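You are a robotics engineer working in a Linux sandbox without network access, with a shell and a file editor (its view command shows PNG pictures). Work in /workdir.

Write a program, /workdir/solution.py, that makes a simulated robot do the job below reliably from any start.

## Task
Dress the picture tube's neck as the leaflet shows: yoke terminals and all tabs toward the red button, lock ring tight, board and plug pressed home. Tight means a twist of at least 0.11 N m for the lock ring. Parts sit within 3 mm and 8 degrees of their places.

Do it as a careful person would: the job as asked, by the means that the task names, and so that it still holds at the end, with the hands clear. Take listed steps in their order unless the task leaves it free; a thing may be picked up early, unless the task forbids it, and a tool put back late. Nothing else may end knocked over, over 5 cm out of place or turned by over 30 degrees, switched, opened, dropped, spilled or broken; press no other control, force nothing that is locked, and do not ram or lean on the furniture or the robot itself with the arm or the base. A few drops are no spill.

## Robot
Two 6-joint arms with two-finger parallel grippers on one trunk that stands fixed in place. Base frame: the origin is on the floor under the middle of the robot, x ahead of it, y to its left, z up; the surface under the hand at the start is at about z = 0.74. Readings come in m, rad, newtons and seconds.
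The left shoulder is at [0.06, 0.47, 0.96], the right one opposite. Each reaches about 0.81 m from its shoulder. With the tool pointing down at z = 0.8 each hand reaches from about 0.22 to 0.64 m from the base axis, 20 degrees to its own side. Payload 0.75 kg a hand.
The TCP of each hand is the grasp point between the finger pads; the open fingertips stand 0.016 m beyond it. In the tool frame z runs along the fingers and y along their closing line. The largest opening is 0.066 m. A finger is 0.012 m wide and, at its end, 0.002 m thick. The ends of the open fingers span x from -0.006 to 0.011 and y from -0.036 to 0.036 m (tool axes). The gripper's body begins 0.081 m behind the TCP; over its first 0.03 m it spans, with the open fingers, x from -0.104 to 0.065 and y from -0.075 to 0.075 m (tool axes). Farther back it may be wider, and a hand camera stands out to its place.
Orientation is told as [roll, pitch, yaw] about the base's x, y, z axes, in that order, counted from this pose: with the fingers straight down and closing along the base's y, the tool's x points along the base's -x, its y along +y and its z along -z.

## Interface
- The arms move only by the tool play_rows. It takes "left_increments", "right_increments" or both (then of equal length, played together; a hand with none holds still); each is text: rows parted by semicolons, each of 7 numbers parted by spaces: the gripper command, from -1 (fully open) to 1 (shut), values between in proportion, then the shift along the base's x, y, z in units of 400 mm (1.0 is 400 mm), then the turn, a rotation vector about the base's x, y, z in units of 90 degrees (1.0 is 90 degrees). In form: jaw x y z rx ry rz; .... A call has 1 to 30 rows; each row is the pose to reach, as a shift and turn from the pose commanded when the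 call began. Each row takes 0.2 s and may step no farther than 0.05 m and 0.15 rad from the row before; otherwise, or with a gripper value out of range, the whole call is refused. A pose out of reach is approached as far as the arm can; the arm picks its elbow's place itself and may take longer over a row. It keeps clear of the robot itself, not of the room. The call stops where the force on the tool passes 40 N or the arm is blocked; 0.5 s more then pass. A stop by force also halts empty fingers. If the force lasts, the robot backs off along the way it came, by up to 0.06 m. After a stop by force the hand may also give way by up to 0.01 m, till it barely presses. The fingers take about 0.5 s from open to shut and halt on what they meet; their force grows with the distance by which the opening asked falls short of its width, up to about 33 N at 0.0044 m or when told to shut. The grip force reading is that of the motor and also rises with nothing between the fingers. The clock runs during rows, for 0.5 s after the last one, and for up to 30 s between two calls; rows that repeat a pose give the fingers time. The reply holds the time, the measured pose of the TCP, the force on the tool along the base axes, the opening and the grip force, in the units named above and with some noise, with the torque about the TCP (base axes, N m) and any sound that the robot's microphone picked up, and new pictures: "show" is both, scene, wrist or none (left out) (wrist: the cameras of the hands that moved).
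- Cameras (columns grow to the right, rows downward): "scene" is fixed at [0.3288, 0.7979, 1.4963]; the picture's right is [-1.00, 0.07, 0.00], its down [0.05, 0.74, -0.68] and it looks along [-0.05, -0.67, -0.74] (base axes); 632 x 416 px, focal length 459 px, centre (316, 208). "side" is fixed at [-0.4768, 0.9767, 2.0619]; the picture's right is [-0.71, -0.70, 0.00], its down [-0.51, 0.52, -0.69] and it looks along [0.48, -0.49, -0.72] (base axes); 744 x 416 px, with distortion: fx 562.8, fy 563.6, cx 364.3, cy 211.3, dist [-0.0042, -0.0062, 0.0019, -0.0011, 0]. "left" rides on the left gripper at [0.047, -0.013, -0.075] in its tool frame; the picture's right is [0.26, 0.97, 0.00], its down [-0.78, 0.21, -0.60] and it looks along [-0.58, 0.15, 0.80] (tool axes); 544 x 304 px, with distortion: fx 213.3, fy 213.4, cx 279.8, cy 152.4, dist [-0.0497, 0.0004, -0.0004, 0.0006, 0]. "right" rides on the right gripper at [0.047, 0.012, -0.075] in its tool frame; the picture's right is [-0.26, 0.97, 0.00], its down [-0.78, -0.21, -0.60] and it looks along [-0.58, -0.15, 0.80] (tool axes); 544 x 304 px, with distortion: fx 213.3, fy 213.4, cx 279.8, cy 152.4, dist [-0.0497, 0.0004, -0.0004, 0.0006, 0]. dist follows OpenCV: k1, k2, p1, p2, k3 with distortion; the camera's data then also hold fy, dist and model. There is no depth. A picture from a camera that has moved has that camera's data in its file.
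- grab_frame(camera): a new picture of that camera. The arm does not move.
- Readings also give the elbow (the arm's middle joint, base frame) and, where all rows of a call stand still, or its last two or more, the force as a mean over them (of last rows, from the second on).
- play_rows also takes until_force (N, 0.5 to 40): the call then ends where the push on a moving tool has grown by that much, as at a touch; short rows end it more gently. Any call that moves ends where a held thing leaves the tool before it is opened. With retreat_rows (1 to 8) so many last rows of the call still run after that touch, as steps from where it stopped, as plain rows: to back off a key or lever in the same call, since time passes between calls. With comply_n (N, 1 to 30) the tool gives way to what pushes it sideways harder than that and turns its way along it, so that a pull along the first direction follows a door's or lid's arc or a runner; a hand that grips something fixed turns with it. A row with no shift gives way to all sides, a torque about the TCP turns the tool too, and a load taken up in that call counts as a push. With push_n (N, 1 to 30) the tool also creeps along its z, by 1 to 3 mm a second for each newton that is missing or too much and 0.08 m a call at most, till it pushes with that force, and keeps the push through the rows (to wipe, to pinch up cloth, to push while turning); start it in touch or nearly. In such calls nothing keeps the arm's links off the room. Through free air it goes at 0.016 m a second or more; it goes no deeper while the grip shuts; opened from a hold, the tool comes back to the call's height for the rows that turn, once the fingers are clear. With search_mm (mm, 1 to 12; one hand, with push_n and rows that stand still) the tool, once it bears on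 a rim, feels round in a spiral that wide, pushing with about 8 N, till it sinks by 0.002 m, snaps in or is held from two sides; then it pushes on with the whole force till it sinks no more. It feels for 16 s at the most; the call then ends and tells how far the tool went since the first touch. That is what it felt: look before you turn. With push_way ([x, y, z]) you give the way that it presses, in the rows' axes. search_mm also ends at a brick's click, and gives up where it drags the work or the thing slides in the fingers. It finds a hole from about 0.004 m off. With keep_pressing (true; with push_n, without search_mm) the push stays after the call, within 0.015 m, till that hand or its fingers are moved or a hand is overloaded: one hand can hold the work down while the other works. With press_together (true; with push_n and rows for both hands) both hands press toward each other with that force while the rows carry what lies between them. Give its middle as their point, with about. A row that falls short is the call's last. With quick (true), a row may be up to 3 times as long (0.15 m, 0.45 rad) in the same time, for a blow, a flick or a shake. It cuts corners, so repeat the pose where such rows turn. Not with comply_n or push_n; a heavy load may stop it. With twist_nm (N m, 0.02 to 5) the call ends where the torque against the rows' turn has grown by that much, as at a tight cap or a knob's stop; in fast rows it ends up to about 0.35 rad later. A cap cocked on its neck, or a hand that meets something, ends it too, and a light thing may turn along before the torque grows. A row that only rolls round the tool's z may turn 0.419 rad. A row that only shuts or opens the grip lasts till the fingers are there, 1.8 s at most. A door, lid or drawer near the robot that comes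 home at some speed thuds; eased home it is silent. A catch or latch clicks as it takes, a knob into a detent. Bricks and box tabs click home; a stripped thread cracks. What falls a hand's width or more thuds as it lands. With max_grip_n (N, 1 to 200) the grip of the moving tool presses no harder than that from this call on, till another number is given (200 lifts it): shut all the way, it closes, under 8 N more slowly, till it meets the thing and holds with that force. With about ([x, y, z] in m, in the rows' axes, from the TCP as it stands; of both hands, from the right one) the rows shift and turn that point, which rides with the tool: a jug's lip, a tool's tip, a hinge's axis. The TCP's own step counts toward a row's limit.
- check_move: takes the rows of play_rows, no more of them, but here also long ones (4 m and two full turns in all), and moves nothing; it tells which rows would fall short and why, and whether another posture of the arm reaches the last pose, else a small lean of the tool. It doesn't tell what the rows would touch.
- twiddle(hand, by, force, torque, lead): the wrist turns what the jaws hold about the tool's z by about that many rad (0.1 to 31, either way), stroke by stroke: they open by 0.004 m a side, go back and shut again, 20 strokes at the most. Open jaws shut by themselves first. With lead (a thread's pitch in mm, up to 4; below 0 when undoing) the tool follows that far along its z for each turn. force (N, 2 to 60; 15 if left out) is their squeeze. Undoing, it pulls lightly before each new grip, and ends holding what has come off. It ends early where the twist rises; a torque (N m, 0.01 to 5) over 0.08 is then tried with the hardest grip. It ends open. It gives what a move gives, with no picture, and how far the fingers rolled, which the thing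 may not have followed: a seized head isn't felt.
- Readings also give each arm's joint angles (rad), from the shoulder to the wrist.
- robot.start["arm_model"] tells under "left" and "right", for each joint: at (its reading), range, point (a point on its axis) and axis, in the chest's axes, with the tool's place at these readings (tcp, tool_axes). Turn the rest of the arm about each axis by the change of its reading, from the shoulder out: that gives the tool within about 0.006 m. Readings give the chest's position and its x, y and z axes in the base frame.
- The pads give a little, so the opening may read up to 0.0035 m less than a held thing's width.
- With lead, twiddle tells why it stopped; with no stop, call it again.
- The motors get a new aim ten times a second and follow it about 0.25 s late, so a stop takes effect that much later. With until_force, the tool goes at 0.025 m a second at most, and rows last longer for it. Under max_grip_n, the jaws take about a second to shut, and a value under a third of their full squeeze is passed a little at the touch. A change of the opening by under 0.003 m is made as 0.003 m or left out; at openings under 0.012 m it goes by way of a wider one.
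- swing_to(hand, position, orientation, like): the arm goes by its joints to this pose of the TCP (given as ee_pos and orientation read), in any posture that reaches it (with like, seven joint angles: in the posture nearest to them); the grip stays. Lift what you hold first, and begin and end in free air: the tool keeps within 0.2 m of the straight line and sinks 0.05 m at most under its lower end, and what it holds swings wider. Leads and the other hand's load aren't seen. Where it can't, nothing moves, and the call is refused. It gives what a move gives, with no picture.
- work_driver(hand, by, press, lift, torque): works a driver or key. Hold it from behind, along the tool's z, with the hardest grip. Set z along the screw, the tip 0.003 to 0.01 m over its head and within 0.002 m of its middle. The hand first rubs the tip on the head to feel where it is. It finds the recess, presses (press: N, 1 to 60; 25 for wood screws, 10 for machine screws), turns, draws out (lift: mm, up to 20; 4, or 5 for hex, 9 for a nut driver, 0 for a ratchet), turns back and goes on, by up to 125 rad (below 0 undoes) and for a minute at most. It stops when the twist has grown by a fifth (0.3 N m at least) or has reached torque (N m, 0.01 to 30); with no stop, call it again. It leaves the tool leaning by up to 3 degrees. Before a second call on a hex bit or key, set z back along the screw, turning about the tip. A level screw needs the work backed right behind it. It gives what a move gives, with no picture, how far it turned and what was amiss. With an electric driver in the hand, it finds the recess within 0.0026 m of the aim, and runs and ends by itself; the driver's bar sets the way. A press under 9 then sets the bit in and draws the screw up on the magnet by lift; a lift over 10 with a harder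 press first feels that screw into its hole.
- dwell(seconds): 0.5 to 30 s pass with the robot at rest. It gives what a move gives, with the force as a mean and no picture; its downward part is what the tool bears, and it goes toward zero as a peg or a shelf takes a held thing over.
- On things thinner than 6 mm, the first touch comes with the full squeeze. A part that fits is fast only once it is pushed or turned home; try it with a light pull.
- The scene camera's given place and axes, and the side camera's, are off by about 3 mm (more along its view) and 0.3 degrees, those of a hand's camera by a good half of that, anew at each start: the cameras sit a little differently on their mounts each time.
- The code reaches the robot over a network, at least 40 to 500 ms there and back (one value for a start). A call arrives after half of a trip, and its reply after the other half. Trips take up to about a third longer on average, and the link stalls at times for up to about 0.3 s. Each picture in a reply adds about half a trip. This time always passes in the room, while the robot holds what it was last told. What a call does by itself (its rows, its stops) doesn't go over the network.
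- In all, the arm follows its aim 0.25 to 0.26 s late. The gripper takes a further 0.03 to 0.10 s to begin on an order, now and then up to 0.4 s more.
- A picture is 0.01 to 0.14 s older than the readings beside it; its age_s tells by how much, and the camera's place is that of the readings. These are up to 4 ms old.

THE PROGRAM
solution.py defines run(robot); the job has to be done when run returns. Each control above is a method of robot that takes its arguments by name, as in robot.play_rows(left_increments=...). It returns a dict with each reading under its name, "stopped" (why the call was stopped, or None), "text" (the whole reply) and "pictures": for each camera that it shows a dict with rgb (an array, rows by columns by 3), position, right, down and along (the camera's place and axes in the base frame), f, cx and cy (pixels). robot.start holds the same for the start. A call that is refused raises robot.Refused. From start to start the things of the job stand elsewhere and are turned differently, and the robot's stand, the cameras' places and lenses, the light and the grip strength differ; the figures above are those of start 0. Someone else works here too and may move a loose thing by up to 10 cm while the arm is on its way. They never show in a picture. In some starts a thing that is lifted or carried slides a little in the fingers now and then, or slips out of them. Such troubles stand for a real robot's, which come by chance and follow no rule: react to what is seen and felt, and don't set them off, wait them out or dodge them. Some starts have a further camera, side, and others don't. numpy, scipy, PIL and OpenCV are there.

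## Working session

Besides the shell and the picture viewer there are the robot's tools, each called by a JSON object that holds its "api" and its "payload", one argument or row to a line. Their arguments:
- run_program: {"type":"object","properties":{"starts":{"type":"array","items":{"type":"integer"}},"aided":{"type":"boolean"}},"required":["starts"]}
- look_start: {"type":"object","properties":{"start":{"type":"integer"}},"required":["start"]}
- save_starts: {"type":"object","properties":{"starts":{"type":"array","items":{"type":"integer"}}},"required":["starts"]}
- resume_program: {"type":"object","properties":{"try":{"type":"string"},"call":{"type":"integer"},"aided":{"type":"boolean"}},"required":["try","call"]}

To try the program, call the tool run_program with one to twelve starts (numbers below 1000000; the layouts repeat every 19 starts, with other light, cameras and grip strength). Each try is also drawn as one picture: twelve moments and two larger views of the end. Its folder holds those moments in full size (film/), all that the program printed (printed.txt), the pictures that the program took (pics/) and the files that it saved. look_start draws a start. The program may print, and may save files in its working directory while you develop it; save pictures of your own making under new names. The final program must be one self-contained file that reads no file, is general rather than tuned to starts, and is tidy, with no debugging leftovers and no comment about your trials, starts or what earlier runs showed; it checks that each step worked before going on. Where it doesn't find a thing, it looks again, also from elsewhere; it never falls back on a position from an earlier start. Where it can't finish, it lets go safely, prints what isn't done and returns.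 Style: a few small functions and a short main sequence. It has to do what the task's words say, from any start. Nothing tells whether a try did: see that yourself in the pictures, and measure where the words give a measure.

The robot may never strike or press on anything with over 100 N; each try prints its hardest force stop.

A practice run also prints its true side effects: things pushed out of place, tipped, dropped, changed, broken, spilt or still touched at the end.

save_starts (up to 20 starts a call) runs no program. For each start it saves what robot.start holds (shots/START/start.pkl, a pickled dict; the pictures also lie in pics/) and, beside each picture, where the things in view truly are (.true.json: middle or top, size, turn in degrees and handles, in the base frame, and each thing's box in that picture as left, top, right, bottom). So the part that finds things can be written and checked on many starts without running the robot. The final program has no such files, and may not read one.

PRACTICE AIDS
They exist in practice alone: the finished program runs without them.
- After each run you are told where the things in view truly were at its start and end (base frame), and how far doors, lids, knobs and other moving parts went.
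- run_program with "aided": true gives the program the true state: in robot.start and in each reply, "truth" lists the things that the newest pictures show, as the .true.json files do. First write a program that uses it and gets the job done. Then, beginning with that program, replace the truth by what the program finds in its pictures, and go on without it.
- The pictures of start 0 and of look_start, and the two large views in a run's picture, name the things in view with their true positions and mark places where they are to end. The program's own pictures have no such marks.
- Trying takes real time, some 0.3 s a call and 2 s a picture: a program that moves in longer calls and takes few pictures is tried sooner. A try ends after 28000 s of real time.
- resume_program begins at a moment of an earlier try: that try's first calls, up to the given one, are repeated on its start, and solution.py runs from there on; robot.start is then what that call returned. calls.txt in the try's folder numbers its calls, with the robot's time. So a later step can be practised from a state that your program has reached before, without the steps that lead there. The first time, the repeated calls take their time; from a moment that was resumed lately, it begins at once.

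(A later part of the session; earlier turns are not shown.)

```bash
cd /workdir && cat src/50_bench.py src/55_ways.py
```

```text
# ---------------------------------------------------------------- the bench

ORDER = ["cushion", "yoke", "red ring", "red ring", "spacer", "blue ring", "blue ring", "spacer",
         "yellow ring", "yellow ring", "lock ring", "board", "plug"]
MAGNETS = ["red ring", "blue ring", "yellow ring"]
ON_RESTS = {"cushion", "spacer", *MAGNETS}
TILE = 0.1
TILES = np.array(list(itertools.product(np.arange(0.23, 0.6, TILE), np.arange(-0.55, 0.7, TILE), [MAT])))


class Bench:
    """What stands where, as far as the cameras have shown it."""

    def __init__(self, robot):
        self.robot = robot
        self.arms = [Arm(robot, name) for name in ("left", "right")]
        self.marks, self.loose, self.stack = [], [], []
        self.fixtures = [(PLATFORM, frame())]
        self.rough, self.setbacks, self.last_seen = True, 0, TILES.mean(0)

    @property
    def tube(self):
        return next((mark for mark in self.stack + self.loose if mark.name == "tube"), None)

    @property
    def top(self):
        return max(mark.pose[2, 3] + mark.shape.height for mark in self.stack)

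    def on_neck(self, pose):
        return length(spot(pose - self.tube.pose)[:2]) < 20 * MM

    def missing(self):
        found = [mark.name for mark in self.loose + self.stack] + [arm.held for arm in self.arms]
        return [name for name in dict.fromkeys(["tube"] + ORDER) if found.count(name) < (["tube"] + ORDER).count(name)]

    def standing(self, without=None):
        """Shapes and poses of all that stands on the table."""
        things = [(mark.shape, mark.pose) for mark in self.loose + self.stack if mark is not without]
        return things + self.fixtures + ([(LEAFLET, frame(spot(self.tube.pose)))] if self.tube else [])

    def room_at(self, place, without=None):
        """How far a place on the table is from the nearest thing."""
        return min(shape.distance(pose, place[None] + 5 * MM * Z)[0] for shape, pose in self.standing(without))

    def scenery(self, view, without=None):
        """The same in a camera's frame, with what its hand holds."""
        camera, arm = inverse(view.pose), view.arm
        held = [(SHAPES[arm.held], inverse(arm.eye) @ arm.grip)] if arm and arm.held else []
        return [(shape, camera @ pose) for shape, pose in self.standing(without)] + held

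    def add(self, group, name, pose, spread, sightings=()):
        mark = Mark(name, pose, pose, spread, [s for s in sightings if s.arm])
        self.marks.append(mark)
        group.append(mark)
        return mark

    def update(self, *views):
        self.marks = [mark for mark in self.marks if mark.sightings or mark in self.loose + self.stack]
        adjust(self.arms, self.marks, 4 if self.rough else 2)
        for view in (view for view in views if view.arm):
            view.pose = view.arm.camera_at(view.q)
        for mark in self.loose:
            if mark.spread is LOOSE and len(mark.sightings) > 2 and not self.rough:
                mark.lay_flat()

    def slide(self, view, name, pose, reach, step=20 * DEG):
        """Scores by colours for a thing near a pose, for each way of turning it, and its poses."""
        shape, camera = SHAPES[name], inverse(view.pose)
        plane = frame(spot(pose @ frame(shape.level * Z)))
        period = 2 * np.pi if name == "plug" else shape.period
        yaws = wrap(np.arange(0, period - 1e-6, step), period) if period else np.zeros(1)
        scores, poses = match(view, shape, camera @ plane @ upright(0 * Z, yaws) @ inverse(plane) @ pose, camera @ plane, reach)
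        return scores, view.pose @ poses

    def best_slide(self, *arguments):
        return max(zip(*self.slide(*arguments)), key=lambda found: found[0])

    def measure(self, view, name, pose, others, flat):
        """Fit a thing that stands near a pose to a picture."""
        spread = [4 * MM, 4 * MM, 2 * MM, 2 * DEG, 2 * DEG, 10 * DEG] if flat else \
            [4 * MM, 4 * MM, 8 * MM, 8 * DEG, 8 * DEG, 10 * DEG]
        level = inverse(pose) @ frame(spot(pose @ frame(SHAPES[name].level * Z)))
        sighting = fit(view, SHAPES[name], inverse(view.pose) @ pose, spread, level, others)
        return sighting if sighting and sighting.share > 0.5 else None

    def recheck(self, view, mark):
        """Measure a loose thing anew, turn it the way that the pictures favour, or strike it off if it is gone."""
        others = self.scenery(view, mark)
        seen = share_seen(view, mark.shape, mark.pose, others)
        if seen < 0.55:
            return
        scores, poses = self.slide(view, mark.name, mark.pose, 45 * MM if self.rough else 9 * MM)
        mark.votes = 0.8 * mark.votes + scores * (seen / length(spot(view.pose) - mark.middle)) ** 3
        best = 0 if mark.examined else mark.votes.argmax()
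        flat = mark.spread is FLAT and not self.rough
        if scores[best] > 0.2 and (sighting := self.measure(view, mark.name, poses[best], others, flat)):
            if gap(mark.pose, poses[best])[1] > 30 * DEG:
                self.rough or print("   turned", mark.name, round(scores[best], 2), gap(mark.pose, poses[best])[1] / DEG)  # dev
                mark.reset(poses[best])
                mark.votes = np.roll(mark.votes, -best)
            mark.note(sighting)
        elif seen > 0.9 and scores.max() < 0.15 and not self.rough:
            self.loose.remove(mark)
            print("   lost", mark.name, scores.max())  # dev

    def observe(self, view, wholly=False):
        """Take in a hand's picture: measure the things in it anew, and look for those that are missing.
        Of the parts on the neck only the yoke and the uppermost are measured, unless the stack is wanted wholly."""
        for mark in list(self.loose):
            self.recheck(view, mark)
        for mark in self.stack:
            wanted = mark.name in ("tube", "yoke") or mark is self.stack[-1] or wholly and mark.name in MAGNETS
            if wanted and length(spot(view.pose) - mark.middle) < 0.4:
                if sighting := self.measure(view, mark.name, mark.pose, self.scenery(view, mark), True):
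                    mark.note(sighting)
        self.update(view)
        for mark in self.loose:
            if not self.rough and mark.seen_in(view) and length(mark.sightings[-1].misfit(view, mark.pose)) > 12:
                print("   shifted", mark.name, length(mark.sightings[-1].misfit(view, mark.pose)))  # dev
                mark.sightings, mark.spread, mark.examined = mark.sightings[-1:], LOOSE, False
                self.update(view)
        self.discover([view], [name for name in self.missing() if not self.rough or name in ["tube", *MAGNETS]])
        return view

    def stack_shift(self, view):
        """How far beside its mapped place the tube with its parts stands, going by this picture alone."""
        slopes, errors = [np.diag(1 / np.array([1.2, 1.2, 0.8])) / MM], [np.zeros(3)]
        for mark in self.stack:
            for s in (s for s in mark.sightings if s.q is view.q):
                errors.append(s.misfit(view, mark.pose))
                slopes.append(s.slope[:, :3] @ mark.pose[:3, :3].T)
                VERBOSE and print("      ", mark.name, round(s.share, 2), errors[-1] @ errors[-1])  # dev
        return -np.linalg.lstsq(np.vstack(slopes), np.concatenate(errors), rcond=None)[0]

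    def candidates(self, view, name):
        """Poses anywhere in a picture where the colours suggest a thing."""
        for tile in TILES:
            near = not view.arm or length(tile - spot(view.pose)) < 0.43
            if near and (not self.tube or length(tile - self.tube.middle) < 0.55):
                pose = frame(tile + 8 * MM * Z * (name in ON_RESTS)) @ lying(name)
                score, pose = self.best_slide(view, name, pose, TILE / 2, np.pi)
                for _ in range(2 * (score > 0.25)):
                    score, pose = self.best_slide(view, name, pose, SHAPES[name].size / 4 + 3 * MM)
                if score > 0.4 and share_seen(view, SHAPES[name], pose, self.scenery(view)) > 0.8:
                    yield pose

    def discover(self, views, names):
        """Search whole pictures for things. The tall yoke is believed first, then what the pictures agree on best."""
        finds = []
        for view, name in itertools.product(views, names if self.tube else {"tube"} & {*names}):
            for pose in self.candidates(view, name):
                if not any(name == find[1] and length(spot(pose - find[2])) < 10 * MM for find in finds):
                    scores = [self.best_slide(other, name, pose, 12 * MM)[0] for other in views
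                              if share_seen(other, SHAPES[name], pose, self.scenery(other)) > 0.7]
                    finds += [(sum(scores) / (len(scores) + 0.2), name, pose, view)]
        wanted = set(names)
        for score, name, pose, view in sorted(finds, key=lambda find: (find[1] != "yoke", -find[0])):
            taken = any(length((mark.middle - spot(pose))[:2]) < max(mark.shape.radius, SHAPES[name].radius) / 2
                        for mark in self.loose + self.stack)
            if score > 0.33 and name in wanted and not taken:
                if sighting := self.measure(view, name, pose, self.scenery(view), False):
                    self.add(self.loose, name, pose, FLAT if self.rough else LOOSE, [sighting])
                    wanted -= {name} - {*self.missing()}
                    self.rough or print("   found", name, round(score, 2), spot(pose) * 1e3, heading(pose) / DEG)  # dev
                    self.update(*views)

    def fit_together(self, views, mark, pose):
        """Fit a thing to several pictures: how much they bear it out, its pose, and the sightings."""
        for _ in range(3):
            pairs = [(view, sighting) for view in views
                     if (sighting := self.measure(view, mark.name, pose, self.scenery(view, mark), False))]
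            errors, slopes = linearise(lambda steps: np.hstack(
                [steps / LOOSE] + [sighting.misfit(view, pose @ nudge(steps)) for view, sighting in pairs]), 6)
            pose = pose @ nudge(-np.linalg.lstsq(slopes, errors, rcond=None)[0])
        support = sum(s.count * s.share ** 0.5 / np.hypot(1, length(s.misfit(view, pose)) / 20) for view, s in pairs)
        return support, pose, [sighting for _, sighting in pairs]

    def identify(self, views, mark):
        """Settle how a thing lies by trying every way on close pictures."""
        shape, middle, eyes = mark.shape, mark.middle, np.array([spot(view.pose) for view in views])
        for axes, reach in ((attitudes(mark.name)[::5], 35 * MM), (attitudes(mark.name), 7 * MM)):
            scores, rays = 0, []
            for view in views:
                camera = inverse(view.pose)
                score, poses = match(view, shape, camera @ frame(middle, axes) @ frame(-shape.level * Z),
                                     camera @ frame(middle), reach)
                scores = scores + score / len(views)
                rays.append(unit(spot(poses @ frame(shape.level * Z))) @ camera[:3, :3])
            across = np.eye(3) - np.einsum("vgi,vgj->gvij", rays, rays)
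            middles = middle + np.linalg.solve(across.sum(1) + 0.01 * np.eye(3),
                                               np.einsum("gvij,vj->gi", across, eyes - middle)[..., None])[..., 0]
            middle = middles[scores.argmax()]
        starts = []
        for i in np.argsort(-scores)[:60]:
            pose = frame(middles[i], axes[i]) @ frame(-shape.level * Z)
            starts += [pose] * all(gap(pose, other)[1] > 30 * DEG for other in starts)
        trials = [self.fit_together(views, mark, pose) for pose in starts[:10]]
        VERBOSE and print("   identify", [(round(t[0]), round(t[1][2, 2], 1)) for t in trials])  # dev
        _, mark.pose, mark.sightings = max(trials, key=lambda trial: trial[0])
        if mark.name == "board":
            flips = mark.pose @ upright(0 * Z, np.array([0, np.pi]))
            pose = max(flips, key=lambda pose: sum(pads_seen(view, pose) for view in views))
            print("   pads", [round(sum(pads_seen(view, pose) for view in views), 2) for pose in flips])  # dev
            _, mark.pose, mark.sightings = self.fit_together(views, mark, pose)
        mark.expected, mark.spread, mark.examined = mark.pose, LOOSE, True
        self.update()

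    def review(self, views):
        """Measure everything again, now that the arms' errors are roughly known. Forget what only one picture shows."""
        self.update(*views)
        self.rough = False
        for mark in self.marks:
            mark.sightings = []
        for mark in self.loose:
            for view in views:
                others = self.scenery(view, mark)
                if share_seen(view, mark.shape, mark.pose, others) > 0.55:
                    mark.sightings += filter(None, [self.measure(view, mark.name, mark.pose, others, mark.spread is FLAT)])
        self.loose = [mark for mark in self.loose if mark.sightings]
        self.update()


# ---------------------------------------------------------------- ways through the room

PARK = np.array([-0.1, -0.39, 1.8, 0, 1.73, 0])
# Where the left hand goes to see the table from a safe height: x, y, yaw and lean. The right hand mirrors it.
STATIONS = [(0.32, 0.42, 0, -20), (0.40, 0.40, -70, -15), (0.30, 0.30, 40, -15), (0.36, 0.24, -30, -25),
            (0.42, 0.28, -120, -5), (0.33, 0.14, -60, 0), (0.29, 0.15, 10, -10), (0.28, 0.05, -10, 0)]
SWEEP = np.array([0.6, 0.6, 0.5, 0.2, 0.2, 0.12])  # about how far the hand moves for a radian of each joint
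DETOURS = np.array([[swivel, -rise, -bend, 0, 0, 0] for swivel in (0, -0.15, 0.15)
                    for rise, bend in ((0.15, 0), (0.3, 0), (0.5, 0), (0.3, -0.2), (0.5, -0.4), (0.1, 0.2))])


def clearance(bench, arm, q, opening=None, without=None):
    """The least room that the arm has at any of these joint readings; with an opening, its fingers and load as well."""
    tool, (elbow, wrist, _) = arm.tool_at(q), arm.links(q)
    groups = [(apply(tool, HAND.points), 2 * MM), (np.linspace(elbow, wrist, 8), 42 * MM)]
    if opening is not None:
        groups.append((apply(tool, fingers(opening).points), 0))
        if arm.held and arm.held != without:
            groups.append((apply(tool @ arm.grip, SHAPES[arm.held].points), 0))
    points = np.concatenate([group.reshape(-1, 3) for group, _ in groups])
    margins = np.concatenate([np.full(group.size // 3, margin) for group, margin in groups])
    floor = points[:, 2] - LEVELS.min()
    if bench.tube:
        floor = np.minimum(floor, JOB_BOARD.distance(frame(spot(bench.tube.pose)), points))
    least = (floor - margins + 3 * MM * (margins == 0)).min()
    for shape, pose in bench.standing(without):
        near = length(points - spot(pose)) < shape.size + 0.08
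        if near.any():
            least = min(least, (shape.distance(pose, points[near]) - margins[near]).min())
    return least


def stretch(a, b):
    """Joint readings, close together, from a to b."""
    return np.linspace(a, b, 3 + int(abs(b - a) @ SWEEP / 0.02))


def route(bench, arm, goal):
    """Joint readings by way of which the arm gets to its goal with room to spare, or None."""
    @functools.cache
    def room(q):
        return clearance(bench, arm, np.array(q), arm.width)

    def detours(q):
        lifted = arm.joints_for(shifted(arm.tool_at(q), np.outer([0.04, 0.08, 0.14, 0.2], Z)), q[3])
        options = [*lifted, *(q + DETOURS), np.r_[q[0], PARK[1:3], q[3:]], PARK]
        return [q] + [option for option in options if arm.room(option) > 0 and room(tuple(option)) > 25 * MM]

    @functools.cache
    def clear(a, b):
        path = stretch(np.array(a), np.array(b))
        if a[4] * b[4] < 0:
            return clearance(bench, arm, path, arm.width) > 70 * MM
        near_end = min(room(a), room(b), 26 * MM) - 4 * MM
        return clearance(bench, arm, path[1:-1], arm.width) > near_end and \
            (len(path) < 10 or clearance(bench, arm, path[4:-4], arm.width) > 18 * MM)

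    routes = [np.array([arm.q, a, b, goal]) for a, b in itertools.product(detours(arm.q), detours(goal))]
    for stops in sorted(routes, key=lambda stops: (abs(np.diff(stops, axis=0)) @ SWEEP).sum()):
        if all(clear(*map(tuple, stops[i:i + 2])) for i in (0, 2, 1)):
            return stops[1:]
    return None


def swing_along(arm, goal):
    """Swing to the goal, in shorter parts where the tool would stray far from the straight line."""
    if abs(goal - arm.q).max() < 0.03:
        return
    path = spot(arm.forward(stretch(arm.q, goal)))
    straight = np.linspace(path[0], path[-1], len(path))
    if length(path - straight).max() > 0.13 or path[:, 2].min() < straight[:, 2].min() - 0.025:
        swing_along(arm, (arm.q + goal) / 2)
        swing_along(arm, goal)
    elif not arm.swing(goal):
        raise Trouble(f"the {arm.name} arm was stopped: {arm.reply['stopped']}")


def travel(bench, arm, goal):
    """Take an arm to these joint readings, with the other one out of the way."""
    for other in bench.arms:
        if other is not arm and abs(other.q - PARK).max() > 0.1 and goal is not PARK:
            travel(bench, other, PARK)
    stops = route(bench, arm, goal)
    if stops is None:
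        raise Trouble(f"the {arm.name} arm finds no free way")
    for stop in stops:
        swing_along(arm, stop)


def park(bench):
    for arm in bench.arms:
        travel(bench, arm, PARK)


def awkwardness(arm, q):
    """A cost for joint readings: high near the limits and near a straight wrist, endless past them."""
    room, bend = arm.room(q), abs(q[..., 4])
    return np.where((room > 0.03) & (bend > 0.15), ramp(room, 0.2, 0) ** 2 + ramp(bend, 0.45, 0.15) ** 2, np.inf)


def cheapest(costs, surcharge, tries=400):
    """Index and amount of the lowest cost, counting a surcharge that is dear to work out. The index may be None."""
    best, least = None, np.inf
    for flat in np.argsort(costs, axis=None)[:tries]:
        index = np.unravel_index(flat, costs.shape)
        if costs[index] >= least - 0.05:
            break
        if (total := costs[index] + surcharge(index)) < least:
            best, least = index, total
    return best, least


def unless(good):
    return 0.0 if good else np.inf


def tightness(bench, arm, q, opening, without=None, least=MM, roomy=25 * MM):
    """A cost for joint readings that bring the hand close to things, endless where it or the fingers touch them."""
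    if clearance(bench, arm, q, opening, without) < least:
        return np.inf
    room = clearance(bench, arm, q, None, without)
    return 2 * ramp(room, roomy, 3 * MM) ** 2 + unless(room > 3 * MM)


def inspect(bench, point, distance, toward, slope, arms=None, wholly=False):
    """Look at a point, as nearly as can be from this distance, from the side given by a heading and at a slope."""
    arms = arms or bench.arms
    yaws, leans, farther = np.meshgrid(np.arange(0, 360, 15) * DEG, np.arange(-36, 50, 12) * DEG, [0, 0.03, 0.06, 0.1])
    sight, axes = unit(np.array([-0.27, 0, 1])), hand_axes(yaws, leans)
    q = np.array([arm.joints_for(frame(point, axes) @ frame(-spot(arm.eye) - np.multiply.outer(distance + farther, sight)))
                  for arm in arms])
    wanted = -turn(Z, toward) @ turn(Y, np.pi / 2 - slope) @ Z
    costs = 3 * angle_between(axes @ sight, wanted) ** 2 + 6 * farther + [
        awkwardness(arm, its) + 0.5 * (abs(arm.q - PARK).max() < 0.1) for arm, its in zip(arms, q)]
    best, _ = cheapest(costs, lambda i: unless(clearance(bench, arms[i[0]], q[i], arms[i[0]].width) > 20 * MM))
    if best is None:
        return None
    travel(bench, arms[best[0]], q[best])
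    return bench.observe(arms[best[0]].look(), wholly)


# ---------------------------------------------------------------- looking for things

def glance(bench, arm):
    return bench.observe(arm.look())


def examine(bench, mark):
    """Look at a loose thing closely from three sides and settle how it lies. It is struck off if it is not there."""
    first = np.pi / 2 * np.sign(mark.middle[1])
    views = [inspect(bench, mark.middle, 0.11 + 0.7 * mark.shape.size, first + side, 60 * DEG) for side in (0, 2.1, -2.1)]
    views = [view for view in views if view]
    if mark in bench.loose and views:
        bench.update(*views)
        bench.identify(views, mark)
        fitted = any(other.name == mark.name and length(other.middle - mark.middle) < 2 * MM for other in bench.stack)
        if fitted or len(mark.sightings) < len(views) / 2:
            bench.loose.remove(mark)
        print("   examined", mark.name, spot(mark.pose) * 1e3, "slant %.0f" % (slant(mark.pose) / DEG), [round(s.share, 2) for s in mark.sightings])  # dev


def search(bench, name, around):
    """Look over the table bit by bit, outward from a point, till no thing of this kind is missing."""
    tube = spot(bench.tube.pose)
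    grid = [tube + (x, y, 0) for x in np.arange(-0.2, 0.21, 0.05) for y in np.arange(-0.45, 0.46, 0.05)]
    grid = [place for place in grid if bench.room_at(place) > -3 * MM]
    for side in (0, np.pi):
        places = sorted(grid, key=lambda place: length(place - around))
        while places and name in bench.missing():
            place = places.pop(0)
            if view := inspect(bench, place, 0.24, np.arctan2(*(place - tube)[1::-1]) + side, 70 * DEG):
                places = [place for place in places if length(place - spot(view.pose)) > 0.31 or
                          share_seen(view, SHAPES[name], frame(place) @ lying(name), bench.scenery(view)) < 0.9]


def scan(bench, arm):
    """Pictures of an arm's half of the table from a safe height."""
    views = []
    for x, y, yaw, lean in STATIONS:
        swing_along(arm, arm.joints_for(frame((x, -arm.side * y, 0.99), hand_axes(-arm.side * yaw * DEG, lean * DEG))))
        views.append(glance(bench, arm))
    swing_along(arm, PARK)
    return views


def survey(bench):
    """Map the table, and learn the arms' reading errors on the way."""
    park(bench)
    bench.discover([View(bench.robot.grab_frame(camera="scene")["pictures"]["scene"])], ["tube"])
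    views = [view for arm in bench.arms for view in scan(bench, arm)]
    bench.review(views)
    bench.discover(views, bench.missing() + ["holder"])
    bench.review(views)
    if not bench.tube:
        raise Lost("the picture tube is not to be seen")
    bench.stack.append(bench.loose.pop(bench.loose.index(bench.tube)))
    for arm, (side, slope) in itertools.product(bench.arms, ((0.2, 30), (1.2, 55), (2, 35))):
        inspect(bench, spot(bench.tube.pose) + 0.13 * Z, 0.2, np.pi + arm.side * side, slope * DEG, [arm])
    for name in bench.missing():
        search(bench, name, spot(bench.tube.pose) + 0.2 * X)
    for mark in [mark for mark in bench.loose if mark.name == "plug"]:
        examine(bench, mark)
    for mark in list(bench.loose):
        if mark.name in ON_RESTS and mark.pose[2, 3] > MAT + 4 * MM:
            bench.fixtures.append((REST, upright([*mark.pose[:2, 3], LEVELS[1]], heading(bench.tube.pose))))
        elif mark.name == "holder":
            bench.fixtures.append((mark.shape, upright([*mark.pose[:2, 3], MAT], heading(mark.pose))))
            bench.loose.remove(mark)
```

```bash
cd /workdir && cat src/60_hold.py src/65_seat.py
```

```text
# ---------------------------------------------------------------- choosing how to hold things

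@dataclass
class Grasp:
    """A tool pose in a part's frame, the part's width between the fingers, and how much it is disliked."""
    tool: np.ndarray
    width: float
    cost: float
    spare: float = 14 * MM

    @property
    def opening(self):
        return min(self.width + self.spare, OPEN)


@dataclass
class Plan:
    """How to take a part: q holds the joint readings on the way in."""
    cost: float
    mark: Mark = None
    arm: Arm = None
    grasp: Grasp = None
    q: np.ndarray = None


LEANS = np.arange(-48, 49, 8) * DEG
YAWS = np.arange(0, 360, 15) * DEG


def pinch(yaw, lean, lowest):
    """The tool pose that pinches round a part's axis, with the lowest corner of the fingertips at a height."""
    axes = hand_axes(yaw, lean)
    corner = FINGERTIP + 5 * MM * X * np.sign(lean)
    contact = FINGERTIP + 5 * MM * X * np.clip(lean / (40 * DEG), -1, 1)
    origin = -axes @ contact
    origin[2] = lowest - (axes @ corner)[2]
    return frame(origin, axes)


@functools.cache
def grasps(name, lowest):
    """All the ways to hold a part; on a ring, the fingertips come down to lowest. Thin rings hold best on a flat."""
    def cost(lean):
        return (lean / (45 * DEG) - 0.2) ** 2

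    if name == "plug":
        return [Grasp(frame(level * MM * Z, hand_axes(yaw, lean)) @ frame(-FINGERTIP + depth * MM * Z), 20 * MM,
                      (4.5 - depth) ** 2 / 30 + (spare < 14) / 2 + (level > 8) / 2 + ramp(abs(lean), 50 * DEG, 120 * DEG),
                      spare * MM)
                for yaw in (0, np.pi) for lean in np.arange(-135, 136, 7.5) * DEG for depth in (-2, 2, 4.5)
                for level, spare in ((8, 14), (8, 7), (12, 6))]
    if name == "board":
        return [Grasp(pinch(yaw * DEG, lean, 17 * MM), width * MM, cost(lean))
                for yaw, width in ((0, 20), (90, 12), (180, 20), (270, 12)) for lean in LEANS]
    if name == "yoke":
        return [Grasp(frame(74 * MM * Z, hand_axes(yaw, lean)) @ frame(-FINGERTIP + 8 * MM * Z), 30 * MM, cost(lean))
                for yaw in YAWS for lean in np.arange(-64, 65, 8) * DEG]
    shape = SHAPES[name]
    corner = 0.8 * (shape.height < 5 * MM)
    return [Grasp(pinch(yaw, lean, lowest), 2 * shape.solids[0].radius - MM, cost(lean) + corner * (i % 2))
            for i, yaw in enumerate(YAWS) for lean in LEANS if shape.period == ROUND or abs(np.sin(yaw)) < 0.88]


def grasps_at(bench, name, pose):
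    """The same for a part at a pose: the fingers may reach past a ring on a rest, but not one on the neck."""
    if name == "lock ring":
        return grasps(name, 3 * MM)
    if bench.on_neck(pose):
        return grasps(name, 0.8 * MM)
    return grasps(name, -5 * MM if pose[2, 3] > MAT + 5 * MM else -0.5 * MM)


def ways(arm, tools, rise=None):
    """Costs and joint readings for coming to tool poses: straight down from rise above, or else along the fingers."""
    back = -45 * MM * tools[..., :3, 2] if rise is None else rise * Z
    inner = arm.joints_for(tools)
    q = np.stack([arm.joints_for(shifted(tools, back * share), inner[..., 3]) for share in (1, 0.5)] + [inner], -2)
    steady = abs(np.diff(q, axis=-2)).max((-1, -2)) < 0.6
    return np.where(steady, awkwardness(arm, q).max(-1), np.inf), q


@dataclass
class Berths:
    """Poses where a part may be set down from rise above, each with a cost."""
    poses: np.ndarray
    costs: np.ndarray
    rise: float

    def choose(self, bench, arm, grasp, without, known=None):
        """Cost, pose and joint readings of the best berth for a part held in a certain way."""
        def surcharge(index):
            key = (q[index][-1] / 0.01).round().tobytes()
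            if key not in known:
                known[key] = tightness(bench, arm, q[index], grasp.width + 8 * MM, without, -MM, 14 * MM)
            return known[key]

        known = {} if known is None else known
        tools = self.poses @ grasp.tool
        lift = max(-apply(grasp.tool, fingers(grasp.width).points)[:, 2].min(), 0) + 1.5 * MM
        costs, q = ways(arm, shifted(tools, lift * Z), self.rise - lift)
        best, cost = cheapest(costs + self.costs, surcharge, 12)
        return (cost, None, None) if best is None else (cost, self.poses[best], q[best])


def best_grasp(bench, mark, pose, berths, onward, tries=600):
    """The cheapest plan to take a part lying at a pose and bring it to a berth. onward remembers the second half."""
    def surcharge(index):
        arm, grasp = bench.arms[index[0]], options[index[1]]
        if clearance(bench, arm, q[index][-1], grasp.width, mark) < least:
            return np.inf
        if (key := (arm.name, id(grasp))) not in onward:
            onward[key] = berths.choose(bench, arm, grasp, mark, onward.setdefault(arm.name, {}))[0]
        return onward[key] + tightness(bench, arm, q[index], grasp.opening, mark, least - MM) if onward[key] < np.inf else np.inf

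    least = max(2 - bench.setbacks / 2, 0) * MM
    options = grasps_at(bench, mark.name, pose)
    tools = pose @ np.array([grasp.tool for grasp in options])
    costs, q = map(np.array, zip(*(ways(arm, tools) for arm in bench.arms)))
    whim = np.random.default_rng(bench.setbacks).random(costs.shape) * min(0.3 * bench.setbacks, 1)
    best, cost = cheapest(costs + whim + [grasp.cost for grasp in options], surcharge, tries)
    return Plan(cost, mark, bench.arms[best[0]], options[best[1]], q[best]) if best else Plan(cost)


def free_places(bench, name, mark=None):
    """Berths where a part could lie out of the way: on an empty rest, or else on the job board."""
    tube = spot(bench.tube.pose)
    parts = [other.middle for other in bench.loose if other is not mark]
    rests = [spot(pose) for shape, pose in bench.fixtures
             if shape is REST and name in ON_RESTS and all(length(spot(pose) - part) > 60 * MM for part in parts)]
    grid = [tube + (x, y, 0) for x in np.arange(-0.16, 0.1, 0.02) for y in np.arange(-0.32, 0.33, 0.02)]
    places = sorted(rests, key=lambda place: abs(place[1]))[:4]
    count = len(places)
    for place in sorted(grid, key=lambda place: length(place[:2] - (0.36, 0))):
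        if len(places) < count + 4 and all(length(place - other) > 55 * MM for other in places[count:]):
            places += [place] * int(bench.room_at(place, mark) > SHAPES[name].radius + 14 * MM)
    yaws = heading(bench.tube.pose) + np.arange(0, 2 * np.pi - 1e-6 if SHAPES[name].period else 1e-6, 30 * DEG)
    poses = np.array([upright(place, yaw) @ lying(name) for place in places for yaw in yaws]).reshape(-1, 4, 4)
    return Berths(poses, 1.0 * (name in ON_RESTS) * (poses[:, 2, 3] < MAT + 5 * MM), 40 * MM)


def way_stations(bench, mark, seats):
    """The free places, each with the cost of taking the part up from there again and going on to its seat."""
    berths, onward = free_places(bench, mark.name, mark), {}
    berths.costs += [best_grasp(bench, mark, pose, seats, onward, 100).cost for pose in berths.poses]
    return berths


# ---------------------------------------------------------------- taking hold of things

PADS = frame(FINGERTIP - 4 * MM * Z)
SLIP = np.array([1.5 * MM, 0.5 * MM, 1.5 * MM, 1.2 * DEG, 6 * DEG, 3 * DEG])
SLIPS = [np.array([x * MM, 0, z * MM, 0, tip * DEG, 0])
         for tips in ((0, -14, 14), (-28, 28, -45, 45)) for x, z in ((0, 0), (5, 0), (-5, 0), (0, 5), (0, -5)) for tip in tips]


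def grip_seen(bench, view, spread, widths, slip=np.zeros(6)):
    """How well the held part is seen near where it would be after a slip, and its pose in the tool frame."""
    arm = view.arm
    guess = inverse(arm.eye) @ PADS @ nudge(slip) @ inverse(PADS) @ arm.grip
    sighting = fit(view, SHAPES[arm.held], guess, spread, inverse(arm.grip) @ PADS, bench.scenery(view)[:-1], widths)
    return (sighting.share, arm.eye @ sighting.pose) if sighting else (0.0, arm.grip)


def find_grip(bench, view, fresh):
    """The same after any slip. Small slips are believed first, and a grip that was seen before stands if it can."""
    def merit(found):
        slide, pivot = gap(PADS, found[1] @ inverse(view.arm.grip) @ PADS)
        return found[0] - min(0.015 * slide / MM + 0.01 * pivot / DEG, 0.2) + 0.1 * (pivot < 1e-6)

    fits = [grip_seen(bench, view, SLIP, (5, 3, 2, 2))]
    if not fresh:
        fits.append((grip_seen(bench, view, SLIP / 30, (2,))[0], view.arm.grip))
    for slip in SLIPS[1:]:
        if max(share for share, _ in fits) < 0.7:
            fits.append(grip_seen(bench, view, SLIP, (5, 3, 2, 2), slip))
    share, grip = max(fits, key=merit)
    print("   grip", np.array([f[0] for f in fits[:6]]), len(fits), round(share, 2), offset(PADS, grip @ inverse(view.arm.grip) @ PADS) * [1e3, 1e3, 1e3, 57, 57, 57], view.arm.width)  # dev
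    return share, grip


def feel_grip(bench, arm, fresh=False):
    """Look how the part sits in the fingers, with nothing in front of it."""
    if arm.width < 3 * MM:
        raise Trouble(f"the {arm.held} has slipped out of the fingers")
    view = arm.look()
    if arm.held == "cushion":
        guess = inverse(arm.eye) @ arm.grip
        scores, poses = match(view, SHAPES["cushion"], guess[None], guess @ frame(6 * MM * Z), 10 * MM)
        print("   cushion", scores, offset(guess, poses[0]) * 1e3)  # dev
        if scores[0] < 0.15:
            raise BadGrip("the cushion is not seen in the fingers")
    else:
        share, grip = find_grip(bench, view, fresh)
        if share < 0.45:
            raise BadGrip(f"the {arm.held} is not seen in the fingers")
        arm.grip = grip
    return bench.observe(view)


def moved(a, b):
    distance, angle = gap(a, b)
    return distance > 8 * MM or angle > 15 * DEG


def withdraw(bench, arm):
    """Raise the hand into free air, and what it holds clear of the neck."""
    points = apply(arm.pose, fingers(arm.width).points)
    if arm.held:
        points = np.vstack([points, apply(arm.pose @ arm.grip, SHAPES[arm.held].points)])
    close = length((points - bench.tube.middle)[:, :2]) < 36 * MM
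    if close.any():
        arm.go(shifted(arm.pose, max(bench.top + 10 * MM - points[close, 2].min(), 10 * MM) * Z), 6 * MM)
    else:
        arm.go(shifted(arm.pose @ frame(-30 * MM * Z), 15 * MM * Z), 5 * MM)


def take(bench, plan):
    """Pick a part up, after two close looks at it."""
    arm, mark, grasp, planned = plan.arm, plan.mark, plan.grasp, plan.mark.pose
    print(mark.name, arm.name, "cost %.2f lean %.0f" % (plan.cost, 180 - slant(grasp.tool) / DEG), grasp.tool[2, 0] < 0, plan.q[-1], "cpu %.0f" % time.process_time(), arm.reply["clock"])  # dev
    bench.last_seen = mark.middle
    arm.open_to(grasp.opening)
    travel(bench, arm, plan.q[0])
    mark.spread = LOOSE
    for back in (20 * MM, 0):
        view = glance(bench, arm)
        if mark not in bench.loose or not mark.seen_in(view) or moved(planned, mark.pose):
            raise Trouble(f"the {mark.name} is not where it was")
        print("   mark", offset(planned, mark.pose) * [1e3, 1e3, 1e3, 57, 57, 57], mark.spread is FLAT, round(mark.sightings[-1].share, 2))  # dev
        arm.settle(mark.pose @ grasp.tool @ frame(-back * Z))
    arm.grip = inverse(arm.pose) @ mark.pose
    arm.open_to(grasp.width - 7 * MM if mark.name == "cushion" else 0)
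    print("   width", arm.width, grasp.width, arm.reply[arm.name + "_gripper_force"], offset(mark.pose @ grasp.tool, arm.pose) * [1e3, 1e3, 1e3, 57, 57, 57])  # dev
    if not -4 * MM < arm.width - grasp.width + 7 * MM * (mark.name == "cushion") < 4 * MM:
        arm.open_to(grasp.opening)
        raise Trouble(f"the fingers did not close on the {mark.name}")
    bench.loose.remove(mark)
    arm.held, arm.grip = mark.name, shifted(arm.grip, -(arm.grip @ frame(mark.shape.level * Z))[1, 3] * Y)
    withdraw(bench, arm)
    feel_grip(bench, arm, True)


def carry_to(bench, arm, berths):
    """Bring the held part over the berth that suits its grip best, and tell which that is."""
    _, pose, q = berths.choose(bench, arm, Grasp(inverse(arm.grip), arm.width, 0), arm.held)
    if pose is None:
        raise BadGrip(f"the {arm.held} cannot be set down as it is held")
    travel(bench, arm, q[0])
    return pose


def overhang(arm):
    """How far the fingertips stand out below the held part."""
    return -apply(inverse(arm.grip), fingers(arm.width).points)[:, 2].min()


def let_go(arm):
    arm.open_to(min(arm.width + 10 * MM, OPEN))
    arm.held = None


def put_down(bench, arm, berths):
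    """Lay the held part down on the job board or on a rest."""
    name, pose = arm.held, carry_to(bench, arm, berths)
    glance(bench, arm)
    goal = pose @ inverse(arm.grip)
    level = max(level for level in LEVELS if level < (pose @ inverse(lying(name)))[2, 3] + 5 * MM)
    goal[2, 3] += max(level + 0.7 * MM - apply(pose, SHAPES[name].points)[:, 2].min(),
                      MAT + MM - apply(goal, fingers(arm.width).points)[:, 2].min())
    arm.settle(shifted(goal, 5 * MM * Z), MM)
    arm.go(goal, 2 * MM)
    let_go(arm)
    mark = bench.add(bench.loose, name, pose, LOOSE)
    withdraw(bench, arm)
    examine(bench, mark)


# ---------------------------------------------------------------- putting things on the neck

# How far above its seat a part comes to rest before it is screwed or pressed home.
STANDS_PROUD = {"lock ring": 6 * MM, "board": 1.5 * MM, "plug": 2.5 * MM}
PUSH_FITS = ("board", "plug")
SEATED = np.array([0.5 * MM, 0.5 * MM, 5 * MM, DEG, DEG, 0.5])


def seat_for(bench, name):
    """Where the next part belongs: on the neck's axis, turned like the tube, on top of those before it."""
    heights = {"board": 174 * MM, "plug": 199 * MM}
    below = sum(38 * MM if mark.name == "yoke" else mark.shape.height for mark in bench.stack[1:])
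    return bench.tube.pose @ frame(heights.get(name, 70 * MM + below) * Z)


def seats_for(bench, name):
    """The seat and the poses that are as good, given the part's symmetry; they are reached from above the whole stack."""
    seat, shape = seat_for(bench, name), SHAPES[name]
    yaws = np.arange(0, 2 * np.pi - 1e-6, 2 * np.pi if name == "board" else shape.period or 15 * DEG)
    room = 25 * MM if name == "cushion" else 12 * MM
    return Berths(seat @ upright(0 * Z, yaws), 0 * yaws, bench.top + room - seat[2, 3] - shape.points[:, 2].min())


def mouth_height(bench, name):
    """How far above its seat a part meets what it has to fit on."""
    travels = {"cushion": 104 * MM, "yoke": 98 * MM, "board": 11.5 * MM, "plug": 8 * MM}
    return travels.get(name) or bench.stack[2].pose[2, 3] + SHAPES["yoke"].height - seat_for(bench, name)[2, 3]


def line_up(bench, arm, target, within, look):
    """Bring the held part to a pose by the tube, looking at both. Tells how far the tube is from its mapped place."""
    shift = np.zeros(3)
    for attempt in range(4):
        arm.settle(shifted(target(), shift) @ inverse(arm.grip), within)
        shift = bench.stack_shift(look(bench, arm))
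        miss = offset(shifted(target(), shift), arm.pose @ arm.grip)
        print("   miss", miss * [1e3, 1e3, 1e3, 57, 57, 57], "shift", shift * 1e3)  # dev
        if length(miss[:2]) < within * (1 + attempt / 3) and abs(miss[2]) < 1.5 * MM and length(miss[3:]) < 2 * DEG:
            break
    return shift


def enter(bench, arm, above, clear):
    """Start the held part on what it fits on. Where it catches, draw back and aim again."""
    mouth, first = mouth_height(bench, arm.held), arm.grip
    depth, enough, sway = np.array((5, 1.7, 1) if arm.held == "plug" else (6.5, 4, 1.5)) * MM
    for _ in range(4):
        shift = line_up(bench, arm, lambda: above(mouth + 2 * MM), 0.9 * MM, glance)
        arm.wiggle(shifted(above(mouth - depth), shift) @ inverse(arm.grip), sway)
        view = glance(bench, arm)
        share, grip = grip_seen(bench, view, SLIP * [0.3, 0.3, 0.3, 0.5, 1, 1], (3, 2))
        miss = offset(shifted(above(mouth), bench.stack_shift(view)), arm.pose @ grip)
        print("   entered", miss * [1e3, 1e3, 1e3, 57, 57, 57], "share", round(share, 2), "tipped %.1f" % (gap(grip, arm.grip)[1] / DEG), arm.reply[arm.name + "_force"])  # dev
        if share > 0.35 and miss[2] < -enough and length(miss[3:5]) < 7 * DEG:
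            return shift
        arm.go(shifted(arm.pose, (clear - mouth + 7 * MM) * Z), 3 * MM)
        feel_grip(bench, arm)
        if gap(first, arm.grip)[1] > 6 * DEG:
            break
    raise BadGrip(f"the {arm.held} does not go on")


def press(arm, most):
    """Press straight down, harder and harder, till a part is heard to snap in."""
    place = arm.pose
    q = arm.near(shifted(place, -2 * MM * Z))
    for newtons in range(8, most + 1, 4):
        if arm.snapped or gap(arm.pose, place)[0] > 8 * MM or not arm.play([arm.pressing(q, newtons)] * 4):
            break
        print("   press", newtons, arm.reply[arm.name + "_force"], (spot(arm.pose) - spot(place)) * 1e3, arm.snapped)  # dev
    arm.play([arm.aims(arm.q, 0)] * 2)


def thread_on(bench, arm):
    """Lower the held part on to the neck, let go of it there and see that it sits right."""
    name, arm.snapped = arm.held, False
    seats = seats_for(bench, name)
    seat = carry_to(bench, arm, seats)
    spin, clear = inverse(seats.poses[0]) @ seat, seats.rise - 6 * MM

    def above(height):
        return shifted(seat_for(bench, name) @ spin, height * Z)

    shift = line_up(bench, arm, lambda: above(clear), 1.5 * MM, feel_grip)
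    if name != "cushion":
        shift = enter(bench, arm, above, clear)
    if name != "plug":
        end = above(max(1.5 * MM + overhang(arm), 0.5 * MM, STANDS_PROUD.get(name, 0)))
        arm.go(shifted(end, shift) @ inverse(arm.grip), 4 * MM)
        print("   down", offset(end, arm.pose @ arm.grip) * [1e3, 1e3, 1e3, 57, 57, 57], "%.1f" % (overhang(arm) * 1e3), arm.reply[arm.name + "_force"])  # dev
    if name in PUSH_FITS:
        press(arm, 28)
    let_go(arm)
    home = name in PUSH_FITS and arm.snapped
    mark = bench.add(bench.stack, name, above(0 if home else STANDS_PROUD.get(name, 0)), SEATED)
    mark.home = home
    arm.go(shifted(arm.pose, 15 * MM * Z))
    view = glance(bench, arm)
    withdraw(bench, arm)
    glance(bench, arm)
    if not home:
        confirm(bench, mark, view)


def shoulder_covered(bench, view):
    """The cushion does not stand out from the dark funnel, but it hides the tube's light shoulder."""
    tube = inverse(view.pose) @ bench.tube.pose
    points = apply(tube, Pipe.circle(24 * MM, 73 * MM, 2 * MM))
    rgb, seen = view.sample(view.project(points)[None])
    rgb = rgb[0, seen[0] & (cast(points, [(SHAPES["tube"], tube)])[0] > 1)]
    print("   shoulder", len(rgb), likeness(rgb, "glass").mean())  # dev
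    return len(rgb) > 25 and likeness(rgb, "glass").mean() < 0.2


def sits_right(bench, mark, view):
    if mark.name == "cushion":
        return view and shoulder_covered(bench, view)
    period = 2 * np.pi if mark.name == "board" else mark.shape.period
    spin = wrap(heading(mark.pose) - heading(bench.tube.pose), period) if period else 0
    miss = spot(mark.pose - mark.expected)
    print("   seated", miss * 1e3, "tilt %.1f spin %.1f" % (slant(mark.pose) / DEG, spin / DEG), np.array([s.share for s in mark.sightings]))  # dev
    return mark.sightings and length(miss) < 2.8 * MM and abs(spin) < 4.5 * DEG


def confirm(bench, mark, view=None):
    """See that the uppermost part sits right, if need be from other sides. If it does not, it counts as loose."""
    for side in (0.7, -0.7, 1.6, -1.6):
        if sits_right(bench, mark, view):
            return
        view = inspect(bench, mark.middle, 0.14, heading(bench.tube.pose) + side, 35 * DEG)
    if not sits_right(bench, mark, view):
        bench.loose.append(bench.stack.pop())
        raise Trouble(f"the {mark.name} is not seen to sit right")


def plan_for(bench, name):
    """The best plan to take a part of this kind, and the way stations if it has to be laid down in between."""
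    seats, onward = seats_for(bench, name), {}
    marks = [mark for mark in bench.loose if mark.name == name]
    marks = [mark for mark in marks if bench.on_neck(mark.pose)] or marks
    plan = min((best_grasp(bench, mark, mark.pose, seats, onward) for mark in marks), key=lambda plan: plan.cost)
    stations = None
    for mark in marks if plan.cost > 2 else ():
        berths = way_stations(bench, mark, seats)
        ferry = best_grasp(bench, mark, mark.pose, berths, {})
        print("   direct", plan.cost, "ferry", ferry.cost, len(berths.poses), time.process_time())  # dev
        if ferry.cost + 1 < plan.cost:
            plan, stations = ferry, berths
    return plan, stations


def fetch(bench, name):
    """Take a part of this kind in a way that lets it be fitted, and tell which arm has it."""
    for _ in range(3):
        for mark in [mark for mark in bench.loose if mark.name == name]:
            if bench.setbacks or not mark.examined and (name in ("board", "plug") or mark.spread is LOOSE):
                examine(bench, mark)
        if name in bench.missing():
            search(bench, name, bench.last_seen)
            if name in bench.missing():
                raise Lost(f"the {name} is nowhere to be seen")
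            continue
        plan, stations = plan_for(bench, name)
        if not plan.arm:
            raise Trouble(f"no way is found to bring the {name} to the neck")
        take(bench, plan)
        if not stations:
            return plan.arm
        put_down(bench, plan.arm, stations)
    raise Trouble(f"the {name} is not to be had")
```

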